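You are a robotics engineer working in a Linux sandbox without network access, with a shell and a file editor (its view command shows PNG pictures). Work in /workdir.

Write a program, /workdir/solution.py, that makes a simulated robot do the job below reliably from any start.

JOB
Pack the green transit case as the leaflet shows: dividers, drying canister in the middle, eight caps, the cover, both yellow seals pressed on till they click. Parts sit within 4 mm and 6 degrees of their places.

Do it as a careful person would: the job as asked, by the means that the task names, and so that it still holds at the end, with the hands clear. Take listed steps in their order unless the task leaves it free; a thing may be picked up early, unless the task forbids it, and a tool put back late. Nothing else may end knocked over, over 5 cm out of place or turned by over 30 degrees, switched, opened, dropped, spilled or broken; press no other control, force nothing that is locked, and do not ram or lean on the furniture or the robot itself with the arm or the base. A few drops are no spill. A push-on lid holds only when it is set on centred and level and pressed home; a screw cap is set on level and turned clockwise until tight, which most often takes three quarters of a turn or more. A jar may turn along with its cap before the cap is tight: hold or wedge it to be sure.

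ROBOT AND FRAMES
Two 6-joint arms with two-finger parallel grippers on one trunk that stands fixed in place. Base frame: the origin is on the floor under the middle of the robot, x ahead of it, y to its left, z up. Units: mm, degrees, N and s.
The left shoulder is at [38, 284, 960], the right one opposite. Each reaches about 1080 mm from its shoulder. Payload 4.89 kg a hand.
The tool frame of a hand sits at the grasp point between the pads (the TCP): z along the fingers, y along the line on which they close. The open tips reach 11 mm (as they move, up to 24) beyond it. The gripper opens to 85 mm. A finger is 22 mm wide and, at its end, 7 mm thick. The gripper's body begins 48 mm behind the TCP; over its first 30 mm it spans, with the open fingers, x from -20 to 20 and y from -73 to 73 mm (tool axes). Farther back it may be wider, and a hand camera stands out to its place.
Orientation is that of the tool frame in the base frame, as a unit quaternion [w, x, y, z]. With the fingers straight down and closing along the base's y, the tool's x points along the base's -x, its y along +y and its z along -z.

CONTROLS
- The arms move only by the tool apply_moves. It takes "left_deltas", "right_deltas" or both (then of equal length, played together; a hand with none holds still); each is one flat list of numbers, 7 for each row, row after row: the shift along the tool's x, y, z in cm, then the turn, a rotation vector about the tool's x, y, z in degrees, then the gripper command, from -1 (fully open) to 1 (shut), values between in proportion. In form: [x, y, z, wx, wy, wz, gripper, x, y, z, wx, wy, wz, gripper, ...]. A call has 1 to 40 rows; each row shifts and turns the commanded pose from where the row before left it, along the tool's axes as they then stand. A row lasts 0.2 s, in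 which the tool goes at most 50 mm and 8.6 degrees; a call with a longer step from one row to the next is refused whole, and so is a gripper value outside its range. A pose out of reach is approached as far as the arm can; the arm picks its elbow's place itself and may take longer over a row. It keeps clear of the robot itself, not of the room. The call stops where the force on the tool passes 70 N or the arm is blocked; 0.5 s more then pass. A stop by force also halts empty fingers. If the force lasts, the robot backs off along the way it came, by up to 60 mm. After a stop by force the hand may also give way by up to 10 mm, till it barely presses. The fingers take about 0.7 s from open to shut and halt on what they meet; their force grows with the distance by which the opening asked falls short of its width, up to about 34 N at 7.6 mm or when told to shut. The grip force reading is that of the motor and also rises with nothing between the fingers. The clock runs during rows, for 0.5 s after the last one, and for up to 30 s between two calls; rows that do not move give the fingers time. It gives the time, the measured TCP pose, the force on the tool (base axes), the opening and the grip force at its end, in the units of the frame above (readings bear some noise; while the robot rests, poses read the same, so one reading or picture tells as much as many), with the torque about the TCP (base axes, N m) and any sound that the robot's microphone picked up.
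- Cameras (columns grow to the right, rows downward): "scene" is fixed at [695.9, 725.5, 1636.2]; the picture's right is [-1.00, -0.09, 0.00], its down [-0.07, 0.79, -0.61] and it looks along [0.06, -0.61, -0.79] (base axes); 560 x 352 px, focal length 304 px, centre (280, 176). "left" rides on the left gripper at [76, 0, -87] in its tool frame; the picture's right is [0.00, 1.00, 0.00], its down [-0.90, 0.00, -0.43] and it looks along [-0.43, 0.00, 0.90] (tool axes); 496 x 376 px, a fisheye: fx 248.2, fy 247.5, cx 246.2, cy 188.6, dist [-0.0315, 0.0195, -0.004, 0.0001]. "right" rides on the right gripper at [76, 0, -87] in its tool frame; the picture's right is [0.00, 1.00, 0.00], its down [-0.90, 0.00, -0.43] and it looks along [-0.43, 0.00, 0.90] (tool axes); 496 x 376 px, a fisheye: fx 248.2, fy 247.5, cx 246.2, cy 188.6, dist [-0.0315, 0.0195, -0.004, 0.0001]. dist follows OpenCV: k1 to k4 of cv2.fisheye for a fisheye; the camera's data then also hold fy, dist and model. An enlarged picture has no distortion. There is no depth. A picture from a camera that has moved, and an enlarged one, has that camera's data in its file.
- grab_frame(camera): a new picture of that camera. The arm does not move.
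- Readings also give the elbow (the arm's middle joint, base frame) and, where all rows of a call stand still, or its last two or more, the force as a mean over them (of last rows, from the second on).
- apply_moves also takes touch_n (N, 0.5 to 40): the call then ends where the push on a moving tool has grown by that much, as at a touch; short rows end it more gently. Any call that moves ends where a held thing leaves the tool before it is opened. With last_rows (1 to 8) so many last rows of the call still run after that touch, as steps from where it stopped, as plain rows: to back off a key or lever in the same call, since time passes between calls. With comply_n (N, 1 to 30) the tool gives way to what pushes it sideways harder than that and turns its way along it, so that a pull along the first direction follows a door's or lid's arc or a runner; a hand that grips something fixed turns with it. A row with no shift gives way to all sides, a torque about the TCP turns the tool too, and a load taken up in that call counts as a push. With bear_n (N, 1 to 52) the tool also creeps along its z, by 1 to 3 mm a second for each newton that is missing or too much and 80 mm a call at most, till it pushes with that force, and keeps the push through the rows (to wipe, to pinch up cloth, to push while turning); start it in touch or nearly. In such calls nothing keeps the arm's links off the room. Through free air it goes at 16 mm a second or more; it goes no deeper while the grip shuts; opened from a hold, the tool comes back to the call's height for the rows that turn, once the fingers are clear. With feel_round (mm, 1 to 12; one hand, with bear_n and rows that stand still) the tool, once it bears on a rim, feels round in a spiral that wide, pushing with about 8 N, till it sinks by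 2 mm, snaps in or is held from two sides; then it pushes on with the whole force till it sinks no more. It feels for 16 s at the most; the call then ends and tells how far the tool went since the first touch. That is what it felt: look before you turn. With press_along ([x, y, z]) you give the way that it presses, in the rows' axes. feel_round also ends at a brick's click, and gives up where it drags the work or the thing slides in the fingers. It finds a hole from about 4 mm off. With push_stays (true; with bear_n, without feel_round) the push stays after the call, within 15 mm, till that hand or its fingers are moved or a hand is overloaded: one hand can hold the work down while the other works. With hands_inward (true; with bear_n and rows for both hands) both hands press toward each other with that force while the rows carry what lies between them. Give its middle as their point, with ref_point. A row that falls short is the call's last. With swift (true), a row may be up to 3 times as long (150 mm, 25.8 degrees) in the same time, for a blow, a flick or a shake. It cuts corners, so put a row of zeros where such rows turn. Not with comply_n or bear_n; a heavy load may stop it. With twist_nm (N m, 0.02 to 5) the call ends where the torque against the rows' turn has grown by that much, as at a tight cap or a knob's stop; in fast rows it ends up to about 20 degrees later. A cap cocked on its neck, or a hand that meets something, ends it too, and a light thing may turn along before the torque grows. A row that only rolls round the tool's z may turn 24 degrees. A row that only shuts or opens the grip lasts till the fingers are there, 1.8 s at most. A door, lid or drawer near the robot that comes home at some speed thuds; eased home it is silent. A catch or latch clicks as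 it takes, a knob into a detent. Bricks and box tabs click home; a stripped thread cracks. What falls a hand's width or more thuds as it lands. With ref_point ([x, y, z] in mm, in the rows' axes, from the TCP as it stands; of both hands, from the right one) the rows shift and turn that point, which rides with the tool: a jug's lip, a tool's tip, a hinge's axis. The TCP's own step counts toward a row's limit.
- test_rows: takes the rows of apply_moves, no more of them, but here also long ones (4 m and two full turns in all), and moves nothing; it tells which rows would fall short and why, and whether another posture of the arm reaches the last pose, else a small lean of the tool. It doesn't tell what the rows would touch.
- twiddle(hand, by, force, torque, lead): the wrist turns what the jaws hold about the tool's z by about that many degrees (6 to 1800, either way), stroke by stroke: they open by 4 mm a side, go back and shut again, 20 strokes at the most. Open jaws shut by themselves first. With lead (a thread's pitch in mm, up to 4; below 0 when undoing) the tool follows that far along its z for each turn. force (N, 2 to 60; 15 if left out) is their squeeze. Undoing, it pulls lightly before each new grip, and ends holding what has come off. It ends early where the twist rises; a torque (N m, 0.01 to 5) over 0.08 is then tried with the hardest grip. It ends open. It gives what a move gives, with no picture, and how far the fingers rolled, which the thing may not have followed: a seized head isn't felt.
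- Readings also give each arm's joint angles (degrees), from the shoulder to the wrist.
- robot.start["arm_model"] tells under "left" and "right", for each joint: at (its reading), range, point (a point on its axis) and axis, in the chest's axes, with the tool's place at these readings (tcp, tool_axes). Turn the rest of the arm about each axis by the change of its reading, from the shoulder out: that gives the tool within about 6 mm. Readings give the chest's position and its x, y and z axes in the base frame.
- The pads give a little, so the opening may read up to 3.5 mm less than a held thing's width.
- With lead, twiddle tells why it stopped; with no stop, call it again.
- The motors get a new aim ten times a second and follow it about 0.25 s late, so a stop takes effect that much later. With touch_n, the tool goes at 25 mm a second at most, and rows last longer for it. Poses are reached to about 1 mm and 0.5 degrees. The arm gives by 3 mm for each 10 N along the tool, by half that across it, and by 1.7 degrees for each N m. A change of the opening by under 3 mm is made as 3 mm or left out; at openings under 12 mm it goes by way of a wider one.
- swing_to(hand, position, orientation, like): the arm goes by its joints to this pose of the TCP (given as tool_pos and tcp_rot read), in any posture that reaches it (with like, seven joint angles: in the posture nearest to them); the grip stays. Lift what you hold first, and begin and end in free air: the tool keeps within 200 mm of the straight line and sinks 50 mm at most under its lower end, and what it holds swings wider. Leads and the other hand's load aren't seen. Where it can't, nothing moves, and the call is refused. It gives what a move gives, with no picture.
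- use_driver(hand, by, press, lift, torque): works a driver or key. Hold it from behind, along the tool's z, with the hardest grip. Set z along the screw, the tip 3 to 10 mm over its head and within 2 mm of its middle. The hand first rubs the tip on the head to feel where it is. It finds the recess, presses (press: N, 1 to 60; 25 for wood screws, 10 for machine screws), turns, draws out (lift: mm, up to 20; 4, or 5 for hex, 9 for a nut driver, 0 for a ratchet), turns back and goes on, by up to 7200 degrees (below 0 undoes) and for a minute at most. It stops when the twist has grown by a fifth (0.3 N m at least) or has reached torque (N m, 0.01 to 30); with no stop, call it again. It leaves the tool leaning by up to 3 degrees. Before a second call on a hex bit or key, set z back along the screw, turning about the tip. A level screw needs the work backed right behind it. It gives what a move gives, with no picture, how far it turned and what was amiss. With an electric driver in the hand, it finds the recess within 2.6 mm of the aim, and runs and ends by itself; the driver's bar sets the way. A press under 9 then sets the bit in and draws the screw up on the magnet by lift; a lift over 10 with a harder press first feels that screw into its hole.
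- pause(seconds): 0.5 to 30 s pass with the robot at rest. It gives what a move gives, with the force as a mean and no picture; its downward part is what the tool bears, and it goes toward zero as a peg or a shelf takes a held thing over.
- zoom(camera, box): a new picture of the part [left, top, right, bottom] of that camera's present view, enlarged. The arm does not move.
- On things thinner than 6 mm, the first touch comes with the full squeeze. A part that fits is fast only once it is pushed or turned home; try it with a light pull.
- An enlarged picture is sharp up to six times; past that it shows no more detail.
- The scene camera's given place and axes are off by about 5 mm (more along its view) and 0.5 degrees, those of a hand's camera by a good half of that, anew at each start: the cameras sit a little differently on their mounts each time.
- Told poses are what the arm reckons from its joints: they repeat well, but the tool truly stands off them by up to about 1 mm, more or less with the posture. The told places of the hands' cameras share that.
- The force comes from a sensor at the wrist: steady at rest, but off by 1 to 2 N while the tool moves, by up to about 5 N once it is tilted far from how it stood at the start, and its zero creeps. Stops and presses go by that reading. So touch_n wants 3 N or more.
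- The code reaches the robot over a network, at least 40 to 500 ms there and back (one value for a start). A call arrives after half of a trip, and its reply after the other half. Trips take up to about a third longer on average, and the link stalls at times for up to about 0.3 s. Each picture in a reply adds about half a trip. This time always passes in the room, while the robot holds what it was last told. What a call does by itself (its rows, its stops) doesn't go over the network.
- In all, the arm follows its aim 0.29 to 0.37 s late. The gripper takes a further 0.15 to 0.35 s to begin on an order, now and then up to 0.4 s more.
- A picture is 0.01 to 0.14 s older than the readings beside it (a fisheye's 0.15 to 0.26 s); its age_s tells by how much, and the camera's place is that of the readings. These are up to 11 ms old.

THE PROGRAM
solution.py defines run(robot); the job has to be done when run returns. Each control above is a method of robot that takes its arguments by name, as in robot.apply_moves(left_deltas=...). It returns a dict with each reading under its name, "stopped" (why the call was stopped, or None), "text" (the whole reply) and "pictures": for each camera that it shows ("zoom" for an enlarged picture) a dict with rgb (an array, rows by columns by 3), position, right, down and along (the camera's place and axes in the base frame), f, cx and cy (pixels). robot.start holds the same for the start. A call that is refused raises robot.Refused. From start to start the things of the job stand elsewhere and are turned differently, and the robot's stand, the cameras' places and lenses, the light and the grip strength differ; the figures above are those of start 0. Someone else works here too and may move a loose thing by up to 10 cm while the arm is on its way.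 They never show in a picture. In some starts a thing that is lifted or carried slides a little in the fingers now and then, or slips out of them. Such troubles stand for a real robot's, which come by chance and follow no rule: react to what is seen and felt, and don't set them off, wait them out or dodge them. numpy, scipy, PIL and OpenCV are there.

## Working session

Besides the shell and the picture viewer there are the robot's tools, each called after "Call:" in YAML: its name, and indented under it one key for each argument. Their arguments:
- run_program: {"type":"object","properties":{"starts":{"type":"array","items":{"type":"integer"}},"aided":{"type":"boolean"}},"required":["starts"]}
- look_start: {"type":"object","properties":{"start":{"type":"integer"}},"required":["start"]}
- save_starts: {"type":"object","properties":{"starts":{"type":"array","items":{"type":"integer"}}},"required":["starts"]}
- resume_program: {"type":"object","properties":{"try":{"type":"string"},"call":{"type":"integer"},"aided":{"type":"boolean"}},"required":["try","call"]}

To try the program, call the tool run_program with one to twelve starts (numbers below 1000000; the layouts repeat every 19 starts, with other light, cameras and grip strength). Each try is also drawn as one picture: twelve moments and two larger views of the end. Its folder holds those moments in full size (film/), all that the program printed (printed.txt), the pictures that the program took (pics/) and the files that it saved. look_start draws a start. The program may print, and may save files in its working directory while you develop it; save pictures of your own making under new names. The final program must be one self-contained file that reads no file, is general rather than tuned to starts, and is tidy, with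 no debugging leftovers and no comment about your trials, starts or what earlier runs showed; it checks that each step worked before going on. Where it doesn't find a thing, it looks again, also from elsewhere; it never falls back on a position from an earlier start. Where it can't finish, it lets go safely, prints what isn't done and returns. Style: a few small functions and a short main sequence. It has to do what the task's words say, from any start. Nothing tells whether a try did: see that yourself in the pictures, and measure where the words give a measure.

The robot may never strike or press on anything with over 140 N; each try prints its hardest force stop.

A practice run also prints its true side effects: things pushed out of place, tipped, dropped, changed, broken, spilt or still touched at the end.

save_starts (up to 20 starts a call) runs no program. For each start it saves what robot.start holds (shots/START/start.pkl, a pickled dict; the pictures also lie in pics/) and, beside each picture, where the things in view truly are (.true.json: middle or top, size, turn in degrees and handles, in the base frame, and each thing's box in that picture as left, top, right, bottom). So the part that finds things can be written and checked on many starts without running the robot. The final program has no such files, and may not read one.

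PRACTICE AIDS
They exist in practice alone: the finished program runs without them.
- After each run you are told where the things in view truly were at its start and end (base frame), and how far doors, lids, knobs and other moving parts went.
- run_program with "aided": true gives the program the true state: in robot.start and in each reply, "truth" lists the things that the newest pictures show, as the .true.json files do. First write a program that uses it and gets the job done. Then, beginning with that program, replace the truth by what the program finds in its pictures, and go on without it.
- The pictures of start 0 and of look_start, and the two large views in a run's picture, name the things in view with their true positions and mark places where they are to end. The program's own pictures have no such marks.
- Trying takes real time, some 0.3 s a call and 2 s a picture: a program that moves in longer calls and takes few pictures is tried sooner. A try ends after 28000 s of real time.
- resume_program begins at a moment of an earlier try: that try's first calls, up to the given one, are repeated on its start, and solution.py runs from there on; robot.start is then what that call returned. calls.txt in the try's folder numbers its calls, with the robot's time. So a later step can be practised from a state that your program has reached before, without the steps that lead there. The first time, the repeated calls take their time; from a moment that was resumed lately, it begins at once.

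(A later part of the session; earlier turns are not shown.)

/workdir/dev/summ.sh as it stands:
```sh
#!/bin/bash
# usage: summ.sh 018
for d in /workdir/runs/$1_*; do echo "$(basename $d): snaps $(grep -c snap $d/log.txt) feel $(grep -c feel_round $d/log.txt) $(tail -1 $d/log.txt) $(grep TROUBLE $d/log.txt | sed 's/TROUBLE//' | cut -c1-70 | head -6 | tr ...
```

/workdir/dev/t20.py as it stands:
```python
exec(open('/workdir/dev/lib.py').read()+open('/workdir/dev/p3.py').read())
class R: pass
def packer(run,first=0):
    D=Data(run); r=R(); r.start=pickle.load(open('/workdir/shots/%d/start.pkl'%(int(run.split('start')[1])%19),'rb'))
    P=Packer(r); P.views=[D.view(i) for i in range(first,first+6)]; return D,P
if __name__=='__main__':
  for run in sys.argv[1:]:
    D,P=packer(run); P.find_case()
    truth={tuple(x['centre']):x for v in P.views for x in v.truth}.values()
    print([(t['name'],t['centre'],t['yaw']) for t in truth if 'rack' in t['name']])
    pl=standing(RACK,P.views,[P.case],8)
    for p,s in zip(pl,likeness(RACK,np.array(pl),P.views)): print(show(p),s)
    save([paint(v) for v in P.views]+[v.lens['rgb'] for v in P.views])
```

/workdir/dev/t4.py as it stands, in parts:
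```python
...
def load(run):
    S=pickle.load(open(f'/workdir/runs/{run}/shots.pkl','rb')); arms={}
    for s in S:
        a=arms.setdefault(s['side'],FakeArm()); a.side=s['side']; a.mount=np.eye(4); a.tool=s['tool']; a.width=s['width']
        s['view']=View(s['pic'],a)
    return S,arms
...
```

Call:
run_program:
  starts: [100,101,102,103,104,105,106,107,108,109,110,111]
  aided: true

```text
start 100: the program ran to its end; ended at 1000 s after 413 calls; force stops 0; side effects: none; picture: runs/023_start100/film.png
truly, at the start (base frame, mm): transit case middle [849.0, -86.0, 775.0], turned -83.0 degrees; brown divider middle [707.0, 125.0, 767.0], turned -90.0 degrees; brown divider middle [752.0, 125.0, 767.0], turned -90.0 degrees; white divider middle [797.0, 125.0, 767.0], turned -90.0 degrees; white divider middle [842.0, 125.0, 767.0], turned -90.0 degrees; white-banded cap middle [658.0, -260.0, 779.0], turned 18.0 degrees; white-banded cap middle [714.0, -414.0, 779.0], turned 30.0 degrees; white-banded cap middle [720.0, -33.0, 779.0], turned 62.0 degrees; white-banded cap middle [977.0, -371.0, 779.0], turned 145.0 degrees; white-banded cap middle [842.0, -259.0, 785.0], turned -90.0 degrees; white-banded cap middle [851.0, -421.0, 779.0], turned -75.0 degrees; white-banded cap middle [965.0, -286.0, 779.0], turned 107.0 degrees; white-banded cap middle [984.0, -75.0, 779.0], turned -55.0 degrees; drying canister middle [916.0, -479.0, 778.0], turned -104.0 degrees; transit case cover middle [816.0, 306.0, 770.0], turned -175.0 degrees; yellow seal middle [723.0, 29.0, 749.0], turned 91.0 degrees
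truly, at the end (base frame, mm): transit case middle [849.0, -86.0, 775.0], turned -83.0 degrees; transit case cover middle [848.0, -85.0, 824.0], turned 97.0 degrees; yellow seal middle [838.0, 7.0, 807.0], turned 81.0 degrees; yellow seal middle [860.0, -178.0, 807.0], turned 60.0 degrees
Trying again: the seal is not where it was.
Trying again: no hand can take the seal to its place.
The case is packed and sealed.

start 101: the program ran to its end; ended at 811 s after 357 calls; force stops 0; side effects: none; picture: runs/023_start101/film.png
truly, at the start (base frame, mm): transit case middle [806.0, -15.0, 775.0], turned -91.0 degrees; brown divider middle [658.0, 175.0, 767.0], turned -90.0 degrees; brown divider middle [703.0, 175.0, 767.0], turned -90.0 degrees; white divider middle [748.0, 175.0, 767.0], turned -90.0 degrees; white divider middle [793.0, 175.0, 767.0], turned -90.0 degrees; white-banded cap middle [633.0, 65.0, 779.0], turned -64.0 degrees; white-banded cap middle [608.0, -261.0, 779.0], turned 20.0 degrees; white-banded cap middle [975.0, -223.0, 779.0], turned -3.0 degrees; white-banded cap middle [656.0, -90.0, 779.0], turned -23.0 degrees; white-banded cap middle [790.0, -193.0, 785.0], turned -88.0 degrees; white-banded cap middle [955.0, -39.0, 779.0], turned 17.0 degrees; white-banded cap middle [956.0, -169.0, 779.0], turned 175.0 degrees; white-banded cap middle [959.0, -332.0, 779.0], turned -8.0 degrees; drying canister middle [879.0, -435.0, 778.0], turned 46.0 degrees; transit case cover middle [903.0, 343.0, 770.0], turned 91.0 degrees; yellow seal middle [711.0, -436.0, 749.0], turned 100.0 degrees
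truly, at the end (base frame, mm): transit case middle [806.0, -15.0, 775.0], turned -91.0 degrees; transit case cover middle [806.0, -15.0, 824.0], turned 89.0 degrees; yellow seal middle [808.0, 78.0, 807.0], turned -113.0 degrees; yellow seal middle [804.0, -108.0, 807.0], turned 64.0 degrees
The case is packed and sealed.

start 102: the program ran to its end; ended at 938 s after 394 calls; force stops 0; side effects: none; picture: runs/023_start102/film.png
truly, at the start (base frame, mm): transit case middle [785.0, -30.0, 775.0], turned -90.0 degrees; brown divider middle [658.0, 175.0, 767.0], turned -90.0 degrees; brown divider middle [703.0, 175.0, 767.0], turned -90.0 degrees; white divider middle [748.0, 175.0, 767.0], turned -90.0 degrees; white divider middle [792.0, 175.0, 767.0], turned -90.0 degrees; white-banded cap middle [727.0, -499.0, 779.0], turned -110.0 degrees; white-banded cap middle [708.0, -361.0, 779.0], turned -124.0 degrees; white-banded cap middle [896.0, -134.0, 779.0], turned 99.0 degrees; white-banded cap middle [922.0, -13.0, 779.0], turned 152.0 degrees; white-banded cap middle [940.0, -246.0, 779.0], turned 29.0 degrees; white-banded cap middle [1034.0, -252.0, 779.0], turned 88.0 degrees; white-banded cap middle [900.0, 97.0, 779.0], turned -108.0 degrees; white-banded cap middle [869.0, -373.0, 779.0], turned 95.0 degrees; drying canister middle [853.0, -457.0, 778.0], turned 37.0 degrees; transit case cover middle [796.0, 391.0, 770.0], turned 156.0 degrees; yellow seal middle [922.0, -426.0, 749.0], turned 161.0 degrees
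truly, at the end (base frame, mm): transit case middle [785.0, -30.0, 775.0], turned -90.0 degrees; transit case cover middle [785.0, -30.0, 824.0], turned 90.0 degrees; yellow seal middle [785.0, -123.0, 807.0], turned -94.0 degrees; yellow seal middle [785.0, 63.0, 807.0], turned 65.0 degrees
Trying again: the cap has slipped out of the hand.
The case is packed and sealed.

start 103: the program ran to its end; ended at 858 s after 382 calls; force stops 0; side effects: none; picture: runs/023_start103/film.png
truly, at the start (base frame, mm): transit case middle [768.0, -27.0, 775.0], turned -93.0 degrees; brown divider middle [658.0, 175.0, 767.0], turned -90.0 degrees; brown divider middle [703.0, 175.0, 767.0], turned -90.0 degrees; white divider middle [748.0, 175.0, 767.0], turned -90.0 degrees; white divider middle [792.0, 175.0, 767.0], turned -90.0 degrees; white-banded cap middle [631.0, 65.0, 779.0], turned -1.0 degrees; white-banded cap middle [752.0, -515.0, 779.0], turned 180.0 degrees; white-banded cap middle [626.0, -390.0, 779.0], turned 51.0 degrees; white-banded cap middle [639.0, -126.0, 779.0], turned -125.0 degrees; white-banded cap middle [912.0, -118.0, 779.0], turned -151.0 degrees; white-banded cap middle [845.0, -361.0, 779.0], turned 32.0 degrees; white-banded cap middle [951.0, -26.0, 779.0], turned -2.0 degrees; white-banded cap middle [940.0, -233.0, 779.0], turned -39.0 degrees; drying canister middle [789.0, -425.0, 778.0], turned -105.0 degrees; transit case cover middle [735.0, 365.0, 770.0], turned -86.0 degrees; yellow seal middle [654.0, -39.0, 749.0], turned 75.0 degrees
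truly, at the end (base frame, mm): transit case middle [768.0, -27.0, 775.0], turned -93.0 degrees; transit case cover middle [768.0, -27.0, 824.0], turned 86.0 degrees; yellow seal middle [773.0, 66.0, 807.0], turned -20.0 degrees; yellow seal middle [763.0, -120.0, 807.0], turned -45.0 degrees
Trying again: the cover has slipped out of the hand.
The case is packed and sealed.

start 104: the program ran to its end; ended at 974 s after 394 calls; force stops 0; side effects: none; picture: runs/023_start104/film.png
truly, at the start (base frame, mm): transit case middle [821.0, -98.0, 775.0], turned -88.0 degrees; brown divider middle [657.0, 125.0, 767.0], turned -90.0 degrees; brown divider middle [702.0, 125.0, 767.0], turned -90.0 degrees; white divider middle [747.0, 125.0, 767.0], turned -90.0 degrees; white divider middle [792.0, 125.0, 767.0], turned -90.0 degrees; white-banded cap middle [665.0, -402.0, 779.0], turned -35.0 degrees; white-banded cap middle [698.0, -143.0, 779.0], turned -134.0 degrees; white-banded cap middle [664.0, -548.0, 779.0], turned -133.0 degrees; white-banded cap middle [802.0, -413.0, 779.0], turned 143.0 degrees; white-banded cap middle [808.0, -257.0, 785.0], turned -90.0 degrees; white-banded cap middle [808.0, -320.0, 785.0], turned -90.0 degrees; white-banded cap middle [1036.0, -296.0, 779.0], turned 143.0 degrees; white-banded cap middle [940.0, -433.0, 779.0], turned -142.0 degrees; drying canister middle [873.0, -500.0, 778.0], turned -164.0 degrees; transit case cover middle [809.0, 382.0, 770.0], turned 26.0 degrees; yellow seal middle [813.0, -515.0, 749.0], turned 107.0 degrees
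truly, at the end (base frame, mm): transit case middle [821.0, -98.0, 775.0], turned -88.0 degrees; transit case cover middle [822.0, -99.0, 824.0], turned 92.0 degrees; yellow seal middle [824.0, -191.0, 807.0], turned -147.0 degrees; yellow seal middle [819.0, -5.0, 807.0], turned -124.0 degrees
Trying again: the canister has slipped out of the hand.
The case is packed and sealed.

start 105: the program ran to its end; ended at 787 s after 350 calls; force stops 0; side effects: none; picture: runs/023_start105/film.png
truly, at the start (base frame, mm): transit case middle [785.0, -30.0, 775.0], turned -90.0 degrees; brown divider middle [658.0, 175.0, 767.0], turned -90.0 degrees; brown divider middle [703.0, 175.0, 767.0], turned -90.0 degrees; white divider middle [748.0, 175.0, 767.0], turned -90.0 degrees; white divider middle [792.0, 175.0, 767.0], turned -90.0 degrees; white-banded cap middle [699.0, -381.0, 779.0], turned 124.0 degrees; white-banded cap middle [703.0, -489.0, 779.0], turned 45.0 degrees; white-banded cap middle [658.0, -39.0, 779.0], turned -50.0 degrees; white-banded cap middle [790.0, -355.0, 779.0], turned 150.0 degrees; white-banded cap middle [913.0, -115.0, 779.0], turned -139.0 degrees; white-banded cap middle [789.0, -262.0, 785.0], turned -88.0 degrees; white-banded cap middle [931.0, -274.0, 779.0], turned 41.0 degrees; white-banded cap middle [907.0, -14.0, 779.0], turned 93.0 degrees; drying canister middle [922.0, -388.0, 778.0], turned 168.0 degrees; transit case cover middle [816.0, 407.0, 770.0], turned -109.0 degrees; yellow seal middle [597.0, -279.0, 749.0], turned -97.0 degrees
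truly, at the end (base frame, mm): transit case middle [785.0, -30.0, 775.0], turned -90.0 degrees; transit case cover middle [785.0, -30.0, 824.0], turned 90.0 degrees; yellow seal middle [785.0, 63.0, 807.0], turned -60.0 degrees; yellow seal middle [785.0, -123.0, 807.0], turned 130.0 degrees
truly, parts that move: stapler arm turns from 0 (shut) to 9 (open) degrees: -0 at the start, -0 to -0 on the way, -0 at the end
The case is packed and sealed.

start 106: the program ran to its end; ended at 983 s after 415 calls; force stops 0; side effects: none; picture: runs/023_start106/film.png
truly, at the start (base frame, mm): transit case middle [778.0, -142.0, 775.0], turned -94.0 degrees; brown divider middle [657.0, 75.0, 767.0], turned -90.0 degrees; brown divider middle [702.0, 75.0, 767.0], turned -90.0 degrees; white divider middle [747.0, 75.0, 767.0], turned -90.0 degrees; white divider middle [792.0, 75.0, 767.0], turned -90.0 degrees; white-banded cap middle [655.0, -210.0, 779.0], turned -25.0 degrees; white-banded cap middle [641.0, -66.0, 779.0], turned 175.0 degrees; white-banded cap middle [933.0, -14.0, 779.0], turned 113.0 degrees; white-banded cap middle [670.0, -544.0, 779.0], turned -131.0 degrees; white-banded cap middle [943.0, -331.0, 779.0], turned -70.0 degrees; white-banded cap middle [948.0, -557.0, 779.0], turned 150.0 degrees; white-banded cap middle [941.0, -89.0, 779.0], turned -112.0 degrees; white-banded cap middle [946.0, -425.0, 779.0], turned 94.0 degrees; drying canister middle [867.0, -525.0, 778.0], turned 35.0 degrees; transit case cover middle [837.0, 284.0, 770.0], turned -25.0 degrees; yellow seal middle [752.0, -443.0, 749.0], turned -116.0 degrees
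truly, at the end (base frame, mm): transit case middle [778.0, -142.0, 775.0], turned -94.0 degrees; transit case cover middle [778.0, -143.0, 824.0], turned -94.0 degrees; yellow seal middle [785.0, -49.0, 807.0], turned -2.0 degrees; yellow seal middle [772.0, -235.0, 807.0], turned -26.0 degrees; despatch tray middle [760.0, -340.0, 755.0], turned -90.0 degrees
Trying again: the cap has slipped out of the hand.
Trying again: the cap has slipped out of the hand.
The case is packed and sealed.

start 107: the program ran to its end; ended at 770 s after 348 calls; force stops 0; side effects: none; picture: runs/023_start107/film.png
truly, at the start (base frame, mm): transit case middle [817.0, -25.0, 775.0], turned -93.0 degrees; brown divider middle [708.0, 175.0, 767.0], turned -90.0 degrees; brown divider middle [752.0, 175.0, 767.0], turned -90.0 degrees; white divider middle [797.0, 175.0, 767.0], turned -90.0 degrees; white divider middle [842.0, 175.0, 767.0], turned -90.0 degrees; white-banded cap middle [698.0, -109.0, 779.0], turned 116.0 degrees; white-banded cap middle [696.0, -413.0, 779.0], turned 101.0 degrees; white-banded cap middle [687.0, 32.0, 779.0], turned -97.0 degrees; white-banded cap middle [819.0, -409.0, 779.0], turned 65.0 degrees; white-banded cap middle [898.0, -327.0, 779.0], turned -109.0 degrees; white-banded cap middle [960.0, -17.0, 779.0], turned -82.0 degrees; white-banded cap middle [947.0, 75.0, 779.0], turned 74.0 degrees; white-banded cap middle [957.0, -354.0, 779.0], turned -83.0 degrees; drying canister middle [726.0, -520.0, 778.0], turned -12.0 degrees; transit case cover middle [778.0, 402.0, 770.0], turned -166.0 degrees; yellow seal middle [745.0, -351.0, 749.0], turned -42.0 degrees
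truly, at the end (base frame, mm): transit case middle [817.0, -25.0, 775.0], turned -93.0 degrees; transit case cover middle [818.0, -26.0, 824.0], turned -93.0 degrees; yellow seal middle [823.0, 68.0, 807.0], turned -16.0 degrees; yellow seal middle [812.0, -118.0, 807.0], turned -162.0 degrees
The case is packed and sealed.

start 108: the program ran to its end; ended at 777 s after 350 calls; force stops 0; side effects: none; picture: runs/023_start108/film.png
truly, at the start (base frame, mm): transit case middle [811.0, -5.0, 775.0], turned -168.0 degrees; brown divider middle [658.0, 175.0, 767.0], turned -90.0 degrees; brown divider middle [703.0, 175.0, 767.0], turned -90.0 degrees; white divider middle [748.0, 175.0, 767.0], turned -90.0 degrees; white divider middle [793.0, 175.0, 767.0], turned -90.0 degrees; white-banded cap middle [651.0, -78.0, 779.0], turned 60.0 degrees; white-banded cap middle [608.0, -208.0, 779.0], turned 110.0 degrees; white-banded cap middle [937.0, -227.0, 779.0], turned 17.0 degrees; white-banded cap middle [932.0, -405.0, 779.0], turned -122.0 degrees; white-banded cap middle [832.0, -437.0, 779.0], turned -162.0 degrees; white-banded cap middle [792.0, -272.0, 785.0], turned -90.0 degrees; white-banded cap middle [906.0, -139.0, 779.0], turned 149.0 degrees; white-banded cap middle [945.0, -319.0, 779.0], turned -176.0 degrees; drying canister middle [661.0, -430.0, 778.0], turned 26.0 degrees; transit case cover middle [794.0, 333.0, 770.0], turned 3.0 degrees; yellow seal middle [753.0, -434.0, 749.0], turned 167.0 degrees
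truly, at the end (base frame, mm): transit case middle [811.0, -5.0, 775.0], turned -168.0 degrees; transit case cover middle [812.0, -5.0, 824.0], turned 13.0 degrees; yellow seal middle [720.0, -25.0, 807.0], turned -165.0 degrees; yellow seal middle [902.0, 15.0, 807.0], turned -162.0 degrees
The case is packed and sealed.

start 109: the program ran to its end; ended at 785 s after 349 calls; force stops 0; side effects: none; picture: runs/023_start109/film.png
truly, at the start (base frame, mm): transit case middle [795.0, -102.0, 775.0], turned -14.0 degrees; brown divider middle [707.0, 125.0, 767.0], turned -90.0 degrees; brown divider middle [752.0, 125.0, 767.0], turned -90.0 degrees; white divider middle [797.0, 125.0, 767.0], turned -90.0 degrees; white divider middle [842.0, 125.0, 767.0], turned -90.0 degrees; white-banded cap middle [654.0, -261.0, 779.0], turned 85.0 degrees; white-banded cap middle [680.0, -469.0, 779.0], turned -126.0 degrees; white-banded cap middle [812.0, -413.0, 779.0], turned -134.0 degrees; white-banded cap middle [1032.0, -425.0, 779.0], turned 41.0 degrees; white-banded cap middle [842.0, -258.0, 785.0], turned -90.0 degrees; white-banded cap middle [936.0, -417.0, 779.0], turned 12.0 degrees; white-banded cap middle [1002.0, -256.0, 779.0], turned 163.0 degrees; white-banded cap middle [1042.0, -347.0, 779.0], turned 155.0 degrees; drying canister middle [758.0, -510.0, 778.0], turned 68.0 degrees; transit case cover middle [799.0, 324.0, 770.0], turned 163.0 degrees; yellow seal middle [872.0, -416.0, 749.0], turned 26.0 degrees
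truly, at the end (base frame, mm): transit case middle [795.0, -102.0, 775.0], turned -14.0 degrees; transit case cover middle [794.0, -101.0, 824.0], turned 166.0 degrees; yellow seal middle [705.0, -79.0, 807.0], turned 11.0 degrees; yellow seal middle [885.0, -125.0, 807.0], turned 176.0 degrees
The case is packed and sealed.

start 110: the program ran to its end; ended at 853 s after 360 calls; force stops 0; side effects: none; picture: runs/023_start110/film.png
truly, at the start (base frame, mm): transit case middle [894.0, -30.0, 775.0], turned 105.0 degrees; brown divider middle [707.0, 175.0, 767.0], turned -90.0 degrees; brown divider middle [752.0, 175.0, 767.0], turned -90.0 degrees; white divider middle [797.0, 175.0, 767.0], turned -90.0 degrees; white divider middle [842.0, 175.0, 767.0], turned -90.0 degrees; white-banded cap middle [758.0, -75.0, 779.0], turned 134.0 degrees; white-banded cap middle [702.0, 41.0, 779.0], turned 173.0 degrees; white-banded cap middle [678.0, -26.0, 779.0], turned -50.0 degrees; white-banded cap middle [731.0, -440.0, 779.0], turned 8.0 degrees; white-banded cap middle [825.0, -207.0, 785.0], turned -89.0 degrees; white-banded cap middle [989.0, -437.0, 779.0], turned 140.0 degrees; white-banded cap middle [1016.0, -286.0, 779.0], turned 154.0 degrees; white-banded cap middle [890.0, -268.0, 785.0], turned -89.0 degrees; drying canister middle [760.0, -352.0, 778.0], turned 30.0 degrees; transit case cover middle [894.0, 381.0, 770.0], turned -159.0 degrees; yellow seal middle [922.0, -398.0, 749.0], turned 175.0 degrees
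truly, at the end (base frame, mm): transit case middle [894.0, -30.0, 775.0], turned 105.0 degrees; transit case cover middle [893.0, -31.0, 824.0], turned 105.0 degrees; yellow seal middle [917.0, -120.0, 807.0], turned -94.0 degrees; yellow seal middle [870.0, 60.0, 807.0], turned -92.0 degrees
The case is packed and sealed.

start 111: the program ran to its end; ended at 921 s after 384 calls; force stops 0; side effects: none; picture: runs/023_start111/film.png
truly, at the start (base frame, mm): transit case middle [835.0, -30.0, 775.0], turned -90.0 degrees; brown divider middle [707.0, 175.0, 767.0], turned -90.0 degrees; brown divider middle [752.0, 175.0, 767.0], turned -90.0 degrees; white divider middle [797.0, 175.0, 767.0], turned -90.0 degrees; white divider middle [842.0, 175.0, 767.0], turned -90.0 degrees; white-banded cap middle [701.0, 7.0, 779.0], turned -46.0 degrees; white-banded cap middle [690.0, -152.0, 779.0], turned -73.0 degrees; white-banded cap middle [689.0, -65.0, 779.0], turned 88.0 degrees; white-banded cap middle [991.0, -133.0, 779.0], turned 48.0 degrees; white-banded cap middle [818.0, -208.0, 785.0], turned -89.0 degrees; white-banded cap middle [819.0, -271.0, 785.0], turned -89.0 degrees; white-banded cap middle [1023.0, 8.0, 779.0], turned 168.0 degrees; white-banded cap middle [1056.0, -336.0, 779.0], turned -1.0 degrees; drying canister middle [885.0, -354.0, 778.0], turned -159.0 degrees; transit case cover middle [926.0, 371.0, 770.0], turned 18.0 degrees; yellow seal middle [739.0, -391.0, 749.0], turned -103.0 degrees
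truly, at the end (base frame, mm): transit case middle [835.0, -30.0, 775.0], turned -90.0 degrees; transit case cover middle [835.0, -31.0, 824.0], turned -90.0 degrees; yellow seal middle [835.0, -123.0, 807.0], turned 4.0 degrees; yellow seal middle [835.0, 63.0, 807.0], turned 44.0 degrees
Trying again: the seal is not where it was.
The case is packed and sealed.
```

```bash
cd /workdir/dev && ./summ.sh 023; cat t12.py | head -40; cat t40.py | head -20
```

```text
023_start100: snaps 2 feel 2 413 t1000 cpu 124 329 t770  the seal is not where it was;359 t852  no hand can take the seal to its place;
023_start101: snaps 2 feel 2 357 t811 cpu 87 
023_start102: snaps 2 feel 2 394 t938 cpu 204 214 t490  the cap has slipped out of the hand;
023_start103: snaps 2 feel 1 382 t858 cpu 109 290 t624  the cover has slipped out of the hand;
023_start104: snaps 2 feel 2 394 t974 cpu 130 118 t313  the canister has slipped out of the hand;
023_start105: snaps 2 feel 1 350 t787 cpu 83 
023_start106: snaps 2 feel 2 415 t983 cpu 136 194 t436  the cap has slipped out of the hand;283 t648  the cap has slipped out of the hand;
023_start107: snaps 2 feel 1 348 t770 cpu 84 
023_start108: snaps 2 feel 2 350 t777 cpu 84 
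023_start109: snaps 2 feel 2 349 t784 cpu 84 
023_start110: snaps 2 feel 0 360 t853 cpu 97 
023_start111: snaps 2 feel 1 384 t921 cpu 121 329 t781  the seal is not where it was;
exec(open('/workdir/dev/t20.py').read().split("if __name__")[0])
def tilt(w): return round(np.degrees(np.arctan2(w.hold.tool[0,2],-w.hold.tool[2,2])))
for run in sys.argv[1:]:
    D,P=packer(run); t=time.time()
    P.find_case(); P.find_parts()
    truth=[x for v in P.views for x in v.truth]
    out=[]
    for th in [P.case]+P.loose:
        L=[x for x in truth if x['name']==NAME[th.kind]]
        e=min([np.linalg.norm(np.array(x['centre'])[:2]-th.middle()[:2]) for x in L],default=-1)
        if e>3: out.append('%s %.1f'%(th.kind.name[:3],e))
    head='%s t%d n%d %s'%(run,time.time()-t,len(P.loose),' '.join(out))
    t=time.time(); out=[]
    for kind,seat in LEAFLET:
        th=min([x for x in P.loose if x.kind is kind],key=lambda t:apart(t.place,P.case.place)); s=''
        try:
            for n in range(4):
                w,last=P.route(th,P.case.place@seat); s+='%s%d(%.0f)'%(w.arm.side[0],tilt(w),w.cost)
                if last: break
                s+='>'; P.loose.remove(th); th=Thing(kind,w.goal); P.loose.append(th)
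        except Trouble: s+='XXX'
        if '>' in s or 'X' in s or abs(tilt(w))>22 or kind is COVER: out.append(kind.name[:3]+':'+s)
        P.loose.remove(th); P.packed.append((kind,seat)); P.case.kind=CLOSED if kind in (COVER,SEAL) else CASE
    print(head,'| t%d'%(time.time()-t),' '.join(out),flush=True)
import sys,glob,re
from collections import defaultdict
S=defaultdict(list)
for d in sorted(x for p in sys.argv[1:] for x in glob.glob('/workdir/runs/%s_*'%p)):
    kind=None; seq=None
    for l in open(d+'/log.txt'):
        m=re.search(r' PLAN (\w+)',l)
        if m: kind=m[1]; seq=None
        if 'grip 0 w 0.0' in l or 'TROUBLE' in l: seq=None
        if 'grip 0 w 0.0' in l: kind=None
        m=re.search(r'LOWER gap (\S+)',l)
        if m and kind:
            if seq is None: seq=[]; S[kind].append((d.split('/')[-1],seq))
            seq.append(float(m[1]))
for k,v in S.items():
    bad=[(d,s) for d,s in v if len(s)>1 or s[0]>3]
    print(k,len(v),'not first time',len(bad))
    if k!='seal':
        for b in bad: print('    ',*b)
```

View /workdir/runs/023_start100/film.png

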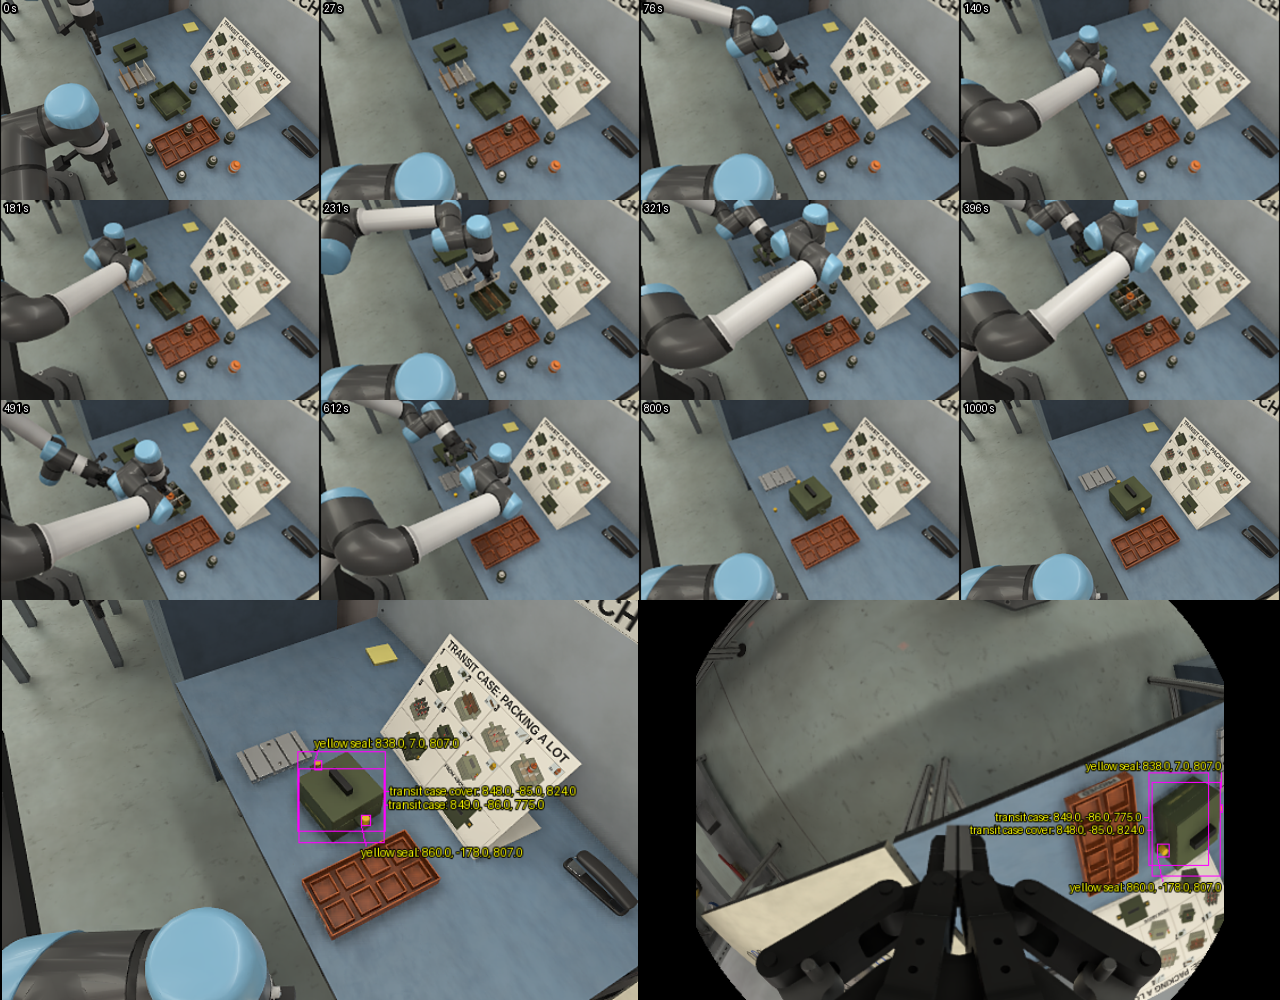

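```bash
cd /workdir/dev && cat > t42.py <<'EOF'
import sys,glob,pickle,numpy as np
for d in sorted(x for p in sys.argv[1:] for x in glob.glob('/workdir/runs/%s_*'%p)):
    V=pickle.load(open(d+'/data.pkl','rb'))['views']
    best=None
    for v in V:
        T=v['truth']; c=[t for t in T if t['name']=='transit case']
        if not c: continue
        c=c[0]; a=np.radians(c['yaw']); R=np.array([[np.cos(a),-np.sin(a)],[np.sin(a),np.cos(a)]])
        ins=[(t['name'],(np.array(t['centre'])[:2]-c['centre'][:2])@R,t['centre'][2],t['tilt'],(t['yaw']-c['yaw']+45)%90-45) for t in T if t['name'] in('brown divider','white divider','white-banded cap','drying canister')]
        ins=[i for i in ins if abs(i[1]).max()<70 and i[2]<795]
        if best is None or len(ins)>=len(best): best=ins
    out={}
    for n,p,z,tilt,yaw in best:
        g=22.5 if 'divider' in n else 45
        e=np.linalg.norm(p-np.round(p/g)*g)
        out.setdefault(n[:7],[]).append((e,z,tilt,abs(yaw) if 'div' in n else 0))
    print(d[-12:],len(best),' '.join('%s: xy%.1f z%.0f-%.0f tilt%.0f yaw%.0f;'%(k,max(x[0] for x in v),min(x[1] for x in v),max(x[1] for x in v),max(x[2] for x in v),max(x[3] for x in v)) for k,v in out.items()))
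EOF
python3 t42.py 023; python3 t40.py 023; awk '$1>=325 && $1<=392' ../runs/023_start100/log.txt | cut -c1-220
```

```text
023_start100 13 brown d: xy1.0 z769-769 tilt0 yaw1; white d: xy1.0 z769-769 tilt2 yaw0; white-b: xy1.6 z785-785 tilt0 yaw0; drying : xy0.0 z784-784 tilt0 yaw0;
023_start101 13 brown d: xy0.8 z769-769 tilt0 yaw1; white d: xy1.6 z769-769 tilt1 yaw0; white-b: xy3.2 z785-785 tilt0 yaw0; drying : xy1.0 z784-784 tilt0 yaw0;
023_start102 13 brown d: xy0.5 z769-769 tilt0 yaw0; white d: xy0.5 z769-769 tilt0 yaw0; white-b: xy2.2 z785-785 tilt0 yaw0; drying : xy0.0 z784-784 tilt0 yaw0;
023_start103 13 brown d: xy1.3 z769-769 tilt0 yaw0; white d: xy1.5 z769-769 tilt0 yaw0; white-b: xy2.5 z785-785 tilt0 yaw0; drying : xy1.4 z784-784 tilt0 yaw0;
023_start104 13 brown d: xy0.9 z769-769 tilt0 yaw0; white d: xy0.6 z769-769 tilt0 yaw0; white-b: xy3.0 z785-785 tilt0 yaw0; drying : xy1.0 z784-784 tilt0 yaw0;
023_start105 13 brown d: xy1.1 z769-769 tilt0 yaw0; white d: xy1.5 z769-769 tilt0 yaw0; white-b: xy3.2 z785-785 tilt0 yaw0; drying : xy1.0 z784-784 tilt0 yaw0;
023_start106 13 brown d: xy0.7 z769-769 tilt0 yaw0; white d: xy1.7 z769-769 tilt0 yaw0; white-b: xy2.3 z785-785 tilt0 yaw0; drying : xy0.0 z784-784 tilt0 yaw0;
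023_start107 13 brown d: xy1.0 z769-769 tilt0 yaw0; white d: xy1.3 z769-769 tilt0 yaw0; white-b: xy3.3 z785-785 tilt0 yaw0; drying : xy1.0 z784-784 tilt0 yaw0;
023_start108 13 brown d: xy1.3 z769-769 tilt0 yaw1; white d: xy1.2 z769-769 tilt0 yaw1; white-b: xy2.4 z785-785 tilt0 yaw0; drying : xy0.0 z784-784 tilt0 yaw0;
023_start109 13 brown d: xy0.6 z769-769 tilt0 yaw0; white d: xy1.9 z769-769 tilt0 yaw0; white-b: xy2.5 z785-785 tilt0 yaw0; drying : xy0.0 z784-784 tilt0 yaw0;
023_start110 13 brown d: xy1.1 z769-769 tilt0 yaw1; white d: xy2.2 z769-769 tilt0 yaw0; white-b: xy3.8 z785-785 tilt0 yaw0; drying : xy1.0 z784-784 tilt0 yaw0;
023_start111 13 brown d: xy0.5 z769-769 tilt0 yaw0; white d: xy0.5 z769-769 tilt1 yaw0; white-b: xy1.4 z785-785 tilt0 yaw0; drying : xy0.0 z784-784 tilt0 yaw0;
brown 24 not first time 2
     023_start100 [15.6]
     023_start102 [5.2]
white 24 not first time 1
     023_start101 [44.6, 46.1, 1.3]
canister 13 not first time 1
     023_start104 [3.3]
cap 97 not first time 0
cover 12 not first time 0
seal 25 not first time 22
327 t765   fit#253 seal [119] q0.65 d [-0.5 -0.1  0.   0.   0.  -0. ] yaw-0.0 err [-179.5 -135.8  -58. ] yaw 81.0 tilt 0
328 t770     r {'touch_n': 6} [ 664.1 -129.1  796.8] F [-0.1 -0.3  0.7] M [0.02, -0.01, 0.0] w 29.6  
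329 t770   fit#254 seal [120] q0.00 d [ 0.  0.  0.  0.  0. -0.] yaw-0.0 err [-179.5 -135.8  -58. ] yaw 81.0 tilt 0
329 t770 TROUBLE the seal is not where it was
344 t803 SEARCH seal truth [([838.0, 7.0, 807.0], 81.0, 0)]
359 t852 SEARCH found [ 684.4  -45.1  758.5 -180.    -1.4    1.5]err [-153.3  -52.1  -57.5] yaw 81.0 tilt 0
359 t852  stock seal [ 684.4  -45.1  758.5 -180.    -1.4    1.5] err [-153.3  -52.1  -57.5] yaw 81.0 tilt 0
359 t852 NOPLAN seal [ 684.4  -45.1  758.5 -180.    -1.4    1.5] [ 858.6 -176.5  798.     0.     0.    96.7]
359 t852 NOPLAN seal [ 684.4  -45.1  758.5 -180.    -1.4    1.5] [705.  15. 740.   0.   0.   0.]
359 t852 PLAN seal [705.  15. 740.   0.   0.   0.] right tilt -8 w 16.5 roll -139 89 to [ 858.6 -176.5  798. ] cost 3.8
359 t852 NOPLAN seal [ 684.4  -45.1  758.5 -180.    -1.4    1.5] [714.   15.  748.2   0.  -90.    0. ]
359 t852 PLAN seal [714.   15.  748.2   0.  -90.    0. ] right tilt -45 w 16.5 roll 23 73 to [ 858.6 -176.5  798. ] cost 29.2
359 t852 NOPLAN seal [ 684.4  -45.1  758.5 -180.    -1.4    1.5] [ 692.3 -126.3  748.2   75.   -90.     0. ]
359 t852 PLAN seal [ 692.3 -126.3  748.2   75.   -90.     0. ] right tilt 45 w 16.5 roll 107 -65 to [ 858.6 -176.5  798. ] cost 27.7
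359 t852 NOPLAN seal [ 684.4  -45.1  758.5 -180.    -1.4    1.5] [ 707.3 -143.7  748.2  -75.   -90.     0. ]
359 t852 PLAN seal [ 707.3 -143.7  748.2  -75.   -90.     0. ] right tilt 45 w 16.5 roll -72 -65 to [ 858.6 -176.5  798. ] cost 28.8
359 t852 PLAN seal [705.  15. 740.   0.   0.   0.] left tilt -45 w 16.5 roll -60 -21 to [714.   15.  748.2] cost 18.6
359 t852 PLAN seal [705.  15. 740.   0.   0.   0.] right tilt -45 w 16.5 roll 125 -73 to [ 692.3 -126.3  748.2] cost 26.0
359 t852 PLAN seal [705.  15. 740.   0.   0.   0.] left tilt -45 w 16.5 roll -60 44 to [ 707.3 -143.7  748.2] cost 20.2
359 t852 PLAN seal [714.   15.  748.2   0.  -90.    0. ] left tilt -45 w 16.5 roll -21 -60 to [705.  15. 740.] cost 29.2
359 t852 PLAN seal [714.   15.  748.2   0.  -90.    0. ] right tilt -90 w 16.5 roll 24 -62 to [ 692.3 -126.3  748.2] cost 12.2
359 t852 PLAN seal [714.   15.  748.2   0.  -90.    0. ] left tilt -90 w 16.5 roll -22 43 to [ 707.3 -143.7  748.2] cost 17.3
359 t852 PLAN seal [ 692.3 -126.3  748.2   75.   -90.     0. ] right tilt 45 w 16.5 roll 107 -6 to [705.  15. 740.] cost 27.6
359 t852 PLAN seal [ 692.3 -126.3  748.2   75.   -90.     0. ] right tilt -90 w 16.5 roll -62 24 to [714.   15.  748.2] cost 14.0
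359 t852 PLAN seal [ 692.3 -126.3  748.2   75.   -90.     0. ] right tilt -90 w 16.5 roll -62 88 to [ 707.3 -143.7  748.2] cost 22.2
359 t852 PLAN seal [ 707.3 -143.7  748.2  -75.   -90.     0. ] left tilt -45 w 16.5 roll 44 -60 to [705.  15. 740.] cost 24.8
359 t852 PLAN seal [ 707.3 -143.7  748.2  -75.   -90.     0. ] right tilt -90 w 16.5 roll 88 24 to [714.   15.  748.2] cost 17.7
359 t852 PLAN seal [ 707.3 -143.7  748.2  -75.   -90.     0. ] right tilt -90 w 16.5 roll 88 -62 to [ 692.3 -126.3  748.2] cost 20.4
359 t852 TROUBLE no hand can take the seal to its place
373 t888 SEARCH seal truth [([838.0, 7.0, 807.0], 81.0, 0)]
388 t935 SEARCH found [684.8 -44.9 740.9   1.5  -2.1  -6.1]err [-153.5  -52.1  -57.1] yaw 81.0 tilt 0
388 t935  stock seal [684.8 -44.9 740.9   1.5  -2.1  -6.1] err [-153.5  -52.1  -57.1] yaw 81.0 tilt 0
388 t935 PLAN seal [684.8 -44.9 740.9   1.5  -2.1  -6.1] right tilt -8 w 16.5 roll 25 88 to [ 858.7 -176.5  798. ] cost 2.9
390 t942   fit#294 seal [147] q0.60 d [ 0.1  0.2 -0.  -0.  -0.  -0. ] yaw-6.2 err [-153.4  -51.9  -57.1] yaw 81.0 tilt 0
391 t948     r {'touch_n': 6} [688.7 -47.3 798.3] F [ 0.8 -0.7  0.4] M [0.09, 0.12, -0.01] w 29.6  
392 t948   fit#295 seal [148] q0.91 d [-0.4 -0.4  0.   0.   0.   0. ] yaw-6.1 err [-153.8  -52.3  -57.1] yaw 81.0 tilt 0
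```

```bash
cd /workdir/dev && cat t20.py | head -40; cat t27.py | head -40; awk '$1>=135 && $1<=185' ../runs/023_start110/log.txt | cut -c1-200
```

```text
exec(open('/workdir/dev/lib.py').read()+open('/workdir/dev/p3.py').read())
class R: pass
def packer(run,first=0):
    D=Data(run); r=R(); r.start=pickle.load(open('/workdir/shots/%d/start.pkl'%(int(run.split('start')[1])%19),'rb'))
    P=Packer(r); P.views=[D.view(i) for i in range(first,first+6)]; return D,P
if __name__=='__main__':
  for run in sys.argv[1:]:
    D,P=packer(run); P.find_case()
    truth={tuple(x['centre']):x for v in P.views for x in v.truth}.values()
    print([(t['name'],t['centre'],t['yaw']) for t in truth if 'rack' in t['name']])
    pl=standing(RACK,P.views,[P.case],8)
    for p,s in zip(pl,likeness(RACK,np.array(pl),P.views)): print(show(p),s)
    save([paint(v) for v in P.views]+[v.lens['rgb'] for v in P.views])
exec(open('/workdir/dev/t20.py').read().split("if __name__")[0])
import re
def restore(run,call):
    D,P=packer(run); K={k.name:k for k in NAME}
    P.case=Thing(CASE,[f for f in D.fits if f['kind']=='CASE' and len(f['views'])==7][-1]['end'])
    P.rack=Thing(RACK,max([f for f in D.fits if f['kind']=='FULL_RACK'],key=lambda f:f['q'])['end'])
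    for l in open(f'/workdir/runs/{run}/log.txt'):
        m=re.match(r'%d t\d+  stock (.*?) \[(.*?)\]'%call,l)
        if m:
            v=np.array(m[2].split(),float); P.loose.append(Thing(K[m[1]],pose(v[:3],Rotation.from_euler('xyz',v[3:],degrees=True).as_rotvec(degrees=True))))
    return D,P
def tilt(h): return round(np.degrees(np.arctan2(h.tool[0,2],-h.tool[2,2])))
def why(arm,tool,opening,things):
    points, margins = moved(tool, hand_points(opening)), 3 + 0.1 * (TIP - hand_points(opening)[:, 2])
    r={'bench':((points[:, 2] - BENCH + 1.5) / margins).min()}
    for i,t in enumerate(things): r['%s%d'%(t.kind.name,i)]=(t.distance(points)/margins).min()
    k=min(r,key=r.get)
    return 'down %.2f spare %.0f roll %.0f %s %.2f'%(tool[2,2],min(arm.spare(tool), arm.spare(raised(tool, 70))),arm.roll(tool),k,r[k])
if __name__=='__main__':
    D,P=restore(sys.argv[1],int(sys.argv[2])); th=P.loose.pop(); arm=P.arms[int(sys.argv[3])]
    for th in [th]+[Thing(th.kind,s) for s in P.stopovers(th.kind)][1:]:
      print(show(th.place))
      for h in th.kind.holds:
        p=min((th.place@pose(turn=a*UP) for a in th.kind.turns),key=lambda p:(p@h.tool)[2,2])
        if (p@h.tool)[2,2]<-0.45: print(tilt(h),h.width,why(arm,p@h.tool,h.width+22,P.things()),'best',easiest(arm,th,h,22,P.things(),P.views)[0])
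135 t348   fit#145 cap [51] q0.64 d [-0.3 -0.1  0.   0.   0.   0. ] yaw15.1 err [-1.5  0.3 -0.3] yaw 134.0 tilt 0
136 t350   grip 0 w 14.7 F [-0.6 -0.3  0.8]
141 t358   fit#146 case [52] q0.88 d [0.5 0.2 0.  0.  0.  0.2] yaw105.0 err [-1.5  0.1  0. ] yaw 105.0 tilt 0
141 t358   fit#147 case [53] q0.82 d [-0.9  0.2 -2.9  0.1 -0.5 -0.1] yaw104.6 err [-1.1 -1.4  0. ] yaw 105.0 tilt 0
141 t358   fit#148 cap [52, 53] q0.70 d [ 1.   0.4  0.9  0.2 -1.3 -0. ] yaw15.1 err [-1.8  0.3  1.2] yaw 134.0 tilt 0
141 t358   fit#149 case [52, 53] q0.87 d [0.4 0.2 0.  0.  0.  0.2] yaw105.0 err [-1.5  0.1  0. ] yaw 105.0 tilt 0
144 t361   fit#150 case [54] q0.91 d [-0.  -0.1  0.   0.   0.  -0.3] yaw104.7 err [-1.4  0.1  0. ] yaw 105.0 tilt 0
144 t361   fit#151 case [55] q0.84 d [-1.1  0.3 -2.7  0.1 -0.6 -0.4] yaw104.6 err [-1.4 -1.3  0. ] yaw 105.0 tilt 0
144 t361   fit#152 cap [54, 55] q0.72 d [ 0.3 -0.7 -0.4 -0.5 -0.  -0. ] yaw14.6 err [-0.5 -0.2 -0.3] yaw 133.0 tilt 1
144 t361   fit#153 case [54, 55] q0.89 d [-0.  -0.1  0.   0.   0.  -0.3] yaw104.7 err [-1.4  0.1  0. ] yaw 105.0 tilt 0
145 t369     r {'touch_n': 4} [836.7   2.5 834.9] F [-1.  -0.2 -0.6] M [0.03, -0.11, 0.03] w 14.7 stopped in row 29 (right hand): the force on the tool changed by as mu 
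145 t369   LOWER gap 1.2
146 t370   grip 27.5 w 27.9 F [-0.6  0.1  0.8]
147 t372 PLAN cap [ 824.6 -206.4  746.     0.     0.     0.2] right tilt 15 w 14.5 roll 6 5 to [881.2  13.6 746. ] cost 4.9
150 t382   fit#154 cap [56] q0.43 d [-0.  0.  0.  0.  0. -0.] yaw0.2 err [-0.4  0.6 -0.2] yaw -89.0 tilt 0
151 t385     r {'touch_n': 6} [ 813.6 -206.7  862.2] F [-0.6  0.4  0.9] M [-0.08, -0.05, 0.03] w 27.9  
152 t385   fit#155 cap [57] q0.47 d [-0.2  0.1  0.   0.   0.   0. ] yaw0.2 err [-0.6  0.7 -0.2] yaw -89.0 tilt 0
153 t387     r {'touch_n': 6} [ 820.6 -206.2  835.4] F [-0.5  0.3  1.1] M [-0.06, -0.03, 0.02] w 27.9  
154 t387   fit#156 cap [58] q0.40 d [-0.5 -0.1 -0.   0.   0.  -0.1] yaw0.2 err [-1.1  0.6 -0.3] yaw -89.0 tilt 0
155 t389   grip 0 w 14.7 F [-0.4  0.   1. ]
160 t397   fit#157 case [59] q0.87 d [-0.2 -0.3  0.   0.   0.   0.2] yaw104.9 err [-1.   0.1  0. ] yaw 105.0 tilt 0
160 t397   fit#158 case [60] q0.82 d [-1.7  0.7 -4.6 -0.1  0.1 -0.2] yaw104.5 err [-1.7 -1.7  0. ] yaw 105.0 tilt 0
160 t397   fit#159 cap [59, 60] q0.52 d [ 1.5  0.6  1.2  0.3 -2.6 -0. ] yaw14.4 err [-1.3  0.5  1.2] yaw -74.0 tilt 1
160 t397   fit#160 case [59, 60] q0.87 d [-0.2 -0.3  0.   0.   0.   0.2] yaw104.9 err [-1.  0.  0.] yaw 105.0 tilt 0
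163 t400   fit#161 case [61] q0.87 d [ 0.1  0.4  0.   0.   0.  -0.1] yaw104.8 err [-1.5 -0.   0. ] yaw 105.0 tilt 0
163 t400   fit#162 case [62] q0.82 d [ 0.   0.5 -0.6  0.1  0.4 -0.1] yaw104.8 err [-1.6  0.1  0. ] yaw 105.0 tilt 0
163 t400   fit#163 cap [61, 62] q0.62 d [-0.1 -0.2 -0.7 -0.2  0.9 -0. ] yaw15.1 err [-0.8 -0.  -0.2] yaw -74.0 tilt 3
163 t400   fit#164 case [61, 62] q0.86 d [ 0.1  0.4  0.   0.   0.  -0.1] yaw104.8 err [-1.5 -0.   0. ] yaw 105.0 tilt 0
164 t407     r {'touch_n': 4} [878.7  12.7 836. ] F [-0.2  0.1 -0.8] M [-0.04, -0.01, 0.03] w 14.7 stopped in row 29 (right hand): the force on the tool changed by as mu 
164 t407   LOWER gap 0.9
165 t408   grip 27.5 w 27.9 F [0.  0.3 1. ]
166 t410 PLAN cap [701.3  40.5 740.    0.    0.    0.4] left tilt 22 w 14.5 roll -6 -1 to [924.5  25.  746. ] cost 3.0
169 t422   fit#165 cap [63] q0.71 d [-0.4  0.1  0.   0.   0.  -0.1] yaw-14.7 err [-1.1 -0.3 -0.2] yaw 173.0 tilt 0
170 t425     l {'touch_n': 6} [685.   44.2 855.6] F [ 0.3 -0.4  2. ] M [0.08, 0.15, -0.01] w 27.6  
171 t425   fit#166 cap [64] q0.72 d [-0.3 -0.2  0.   0.   0.  -0.1] yaw-14.8 err [-1.5 -0.3 -0.2] yaw 173.0 tilt 0
172 t428     l {'touch_n': 6} [695.6  42.6 829.6] F [ 0.6 -0.4  2.2] M [0.09, 0.18, 0.0] w 27.6  
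173 t428   fit#167 cap [65] q0.67 d [ 0.4  0.2  0.   0.   0.  -0.1] yaw-14.9 err [-1.1 -0.2 -0.2] yaw 173.0 tilt 0
174 t430   grip 0 w 14.7 F [ 0.3 -0.6  2.3]
179 t438   fit#168 case [66] q0.86 d [-0.3 -0.4  0.   0.   0.  -0.2] yaw104.6 err [-1.1 -0.2  0. ] yaw 105.0 tilt 0
179 t438   fit#169 case [67] q0.85 d [-0.7 -0.2  0.  -0.   0.1 -0.2] yaw104.7 err [-1.2 -0.6  0. ] yaw 105.0 tilt 0
179 t438   fit#170 cap [66, 67] q0.71 d [ 0.  -0.1 -0.2 -0.4 -0.1  0. ] yaw-14.9 err [-1.1 -0.4 -0.6] yaw 173.0 tilt 1
179 t438   fit#171 case [66, 67] q0.86 d [-0.3 -0.3  0.   0.   0.  -0.2] yaw104.6 err [-1.1 -0.2  0. ] yaw 105.0 tilt 0
182 t441   fit#172 case [68] q0.85 d [0.1 0.3 0.  0.  0.  0.1] yaw104.7 err [-1.4 -0.1  0. ] yaw 105.0 tilt 0
182 t441   fit#173 case [69] q0.91 d [-0.5  0.2  0.2 -0.1  0.2  0. ] yaw104.6 err [-1.2 -0.7  0. ] yaw 105.0 tilt 0
182 t441   fit#174 cap [68, 69] q0.64 d [ 0.6  0.5  0.8  0.2 -1.2  0. ] yaw-15.3 err [-1.2  0.5  0.1] yaw 172.0 tilt 1
182 t441   fit#175 case [68, 69] q0.87 d [0.1 0.3 0.  0.  0.  0.1] yaw104.7 err [-1.4 -0.1  0. ] yaw 105.0 tilt 0
183 t449     l {'touch_n': 4} [920.6  26.1 836.1] F [ 0.6 -0.1  2.6] M [0.05, 0.08, -0.01] w 14.7 stopped in row 29 (left hand): the force on the tool changed by as muc 
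183 t449   LOWER gap 1.0
184 t450   grip 27.5 w 27.9 F [0.4 0.  2.1]
185 t452 PLAN cap [677.7 -25.8 740.    0.    0.    0. ] right tilt 8 w 14.5 roll 7 2 to [849.1 -41.6 746. ] cost 1.2
```

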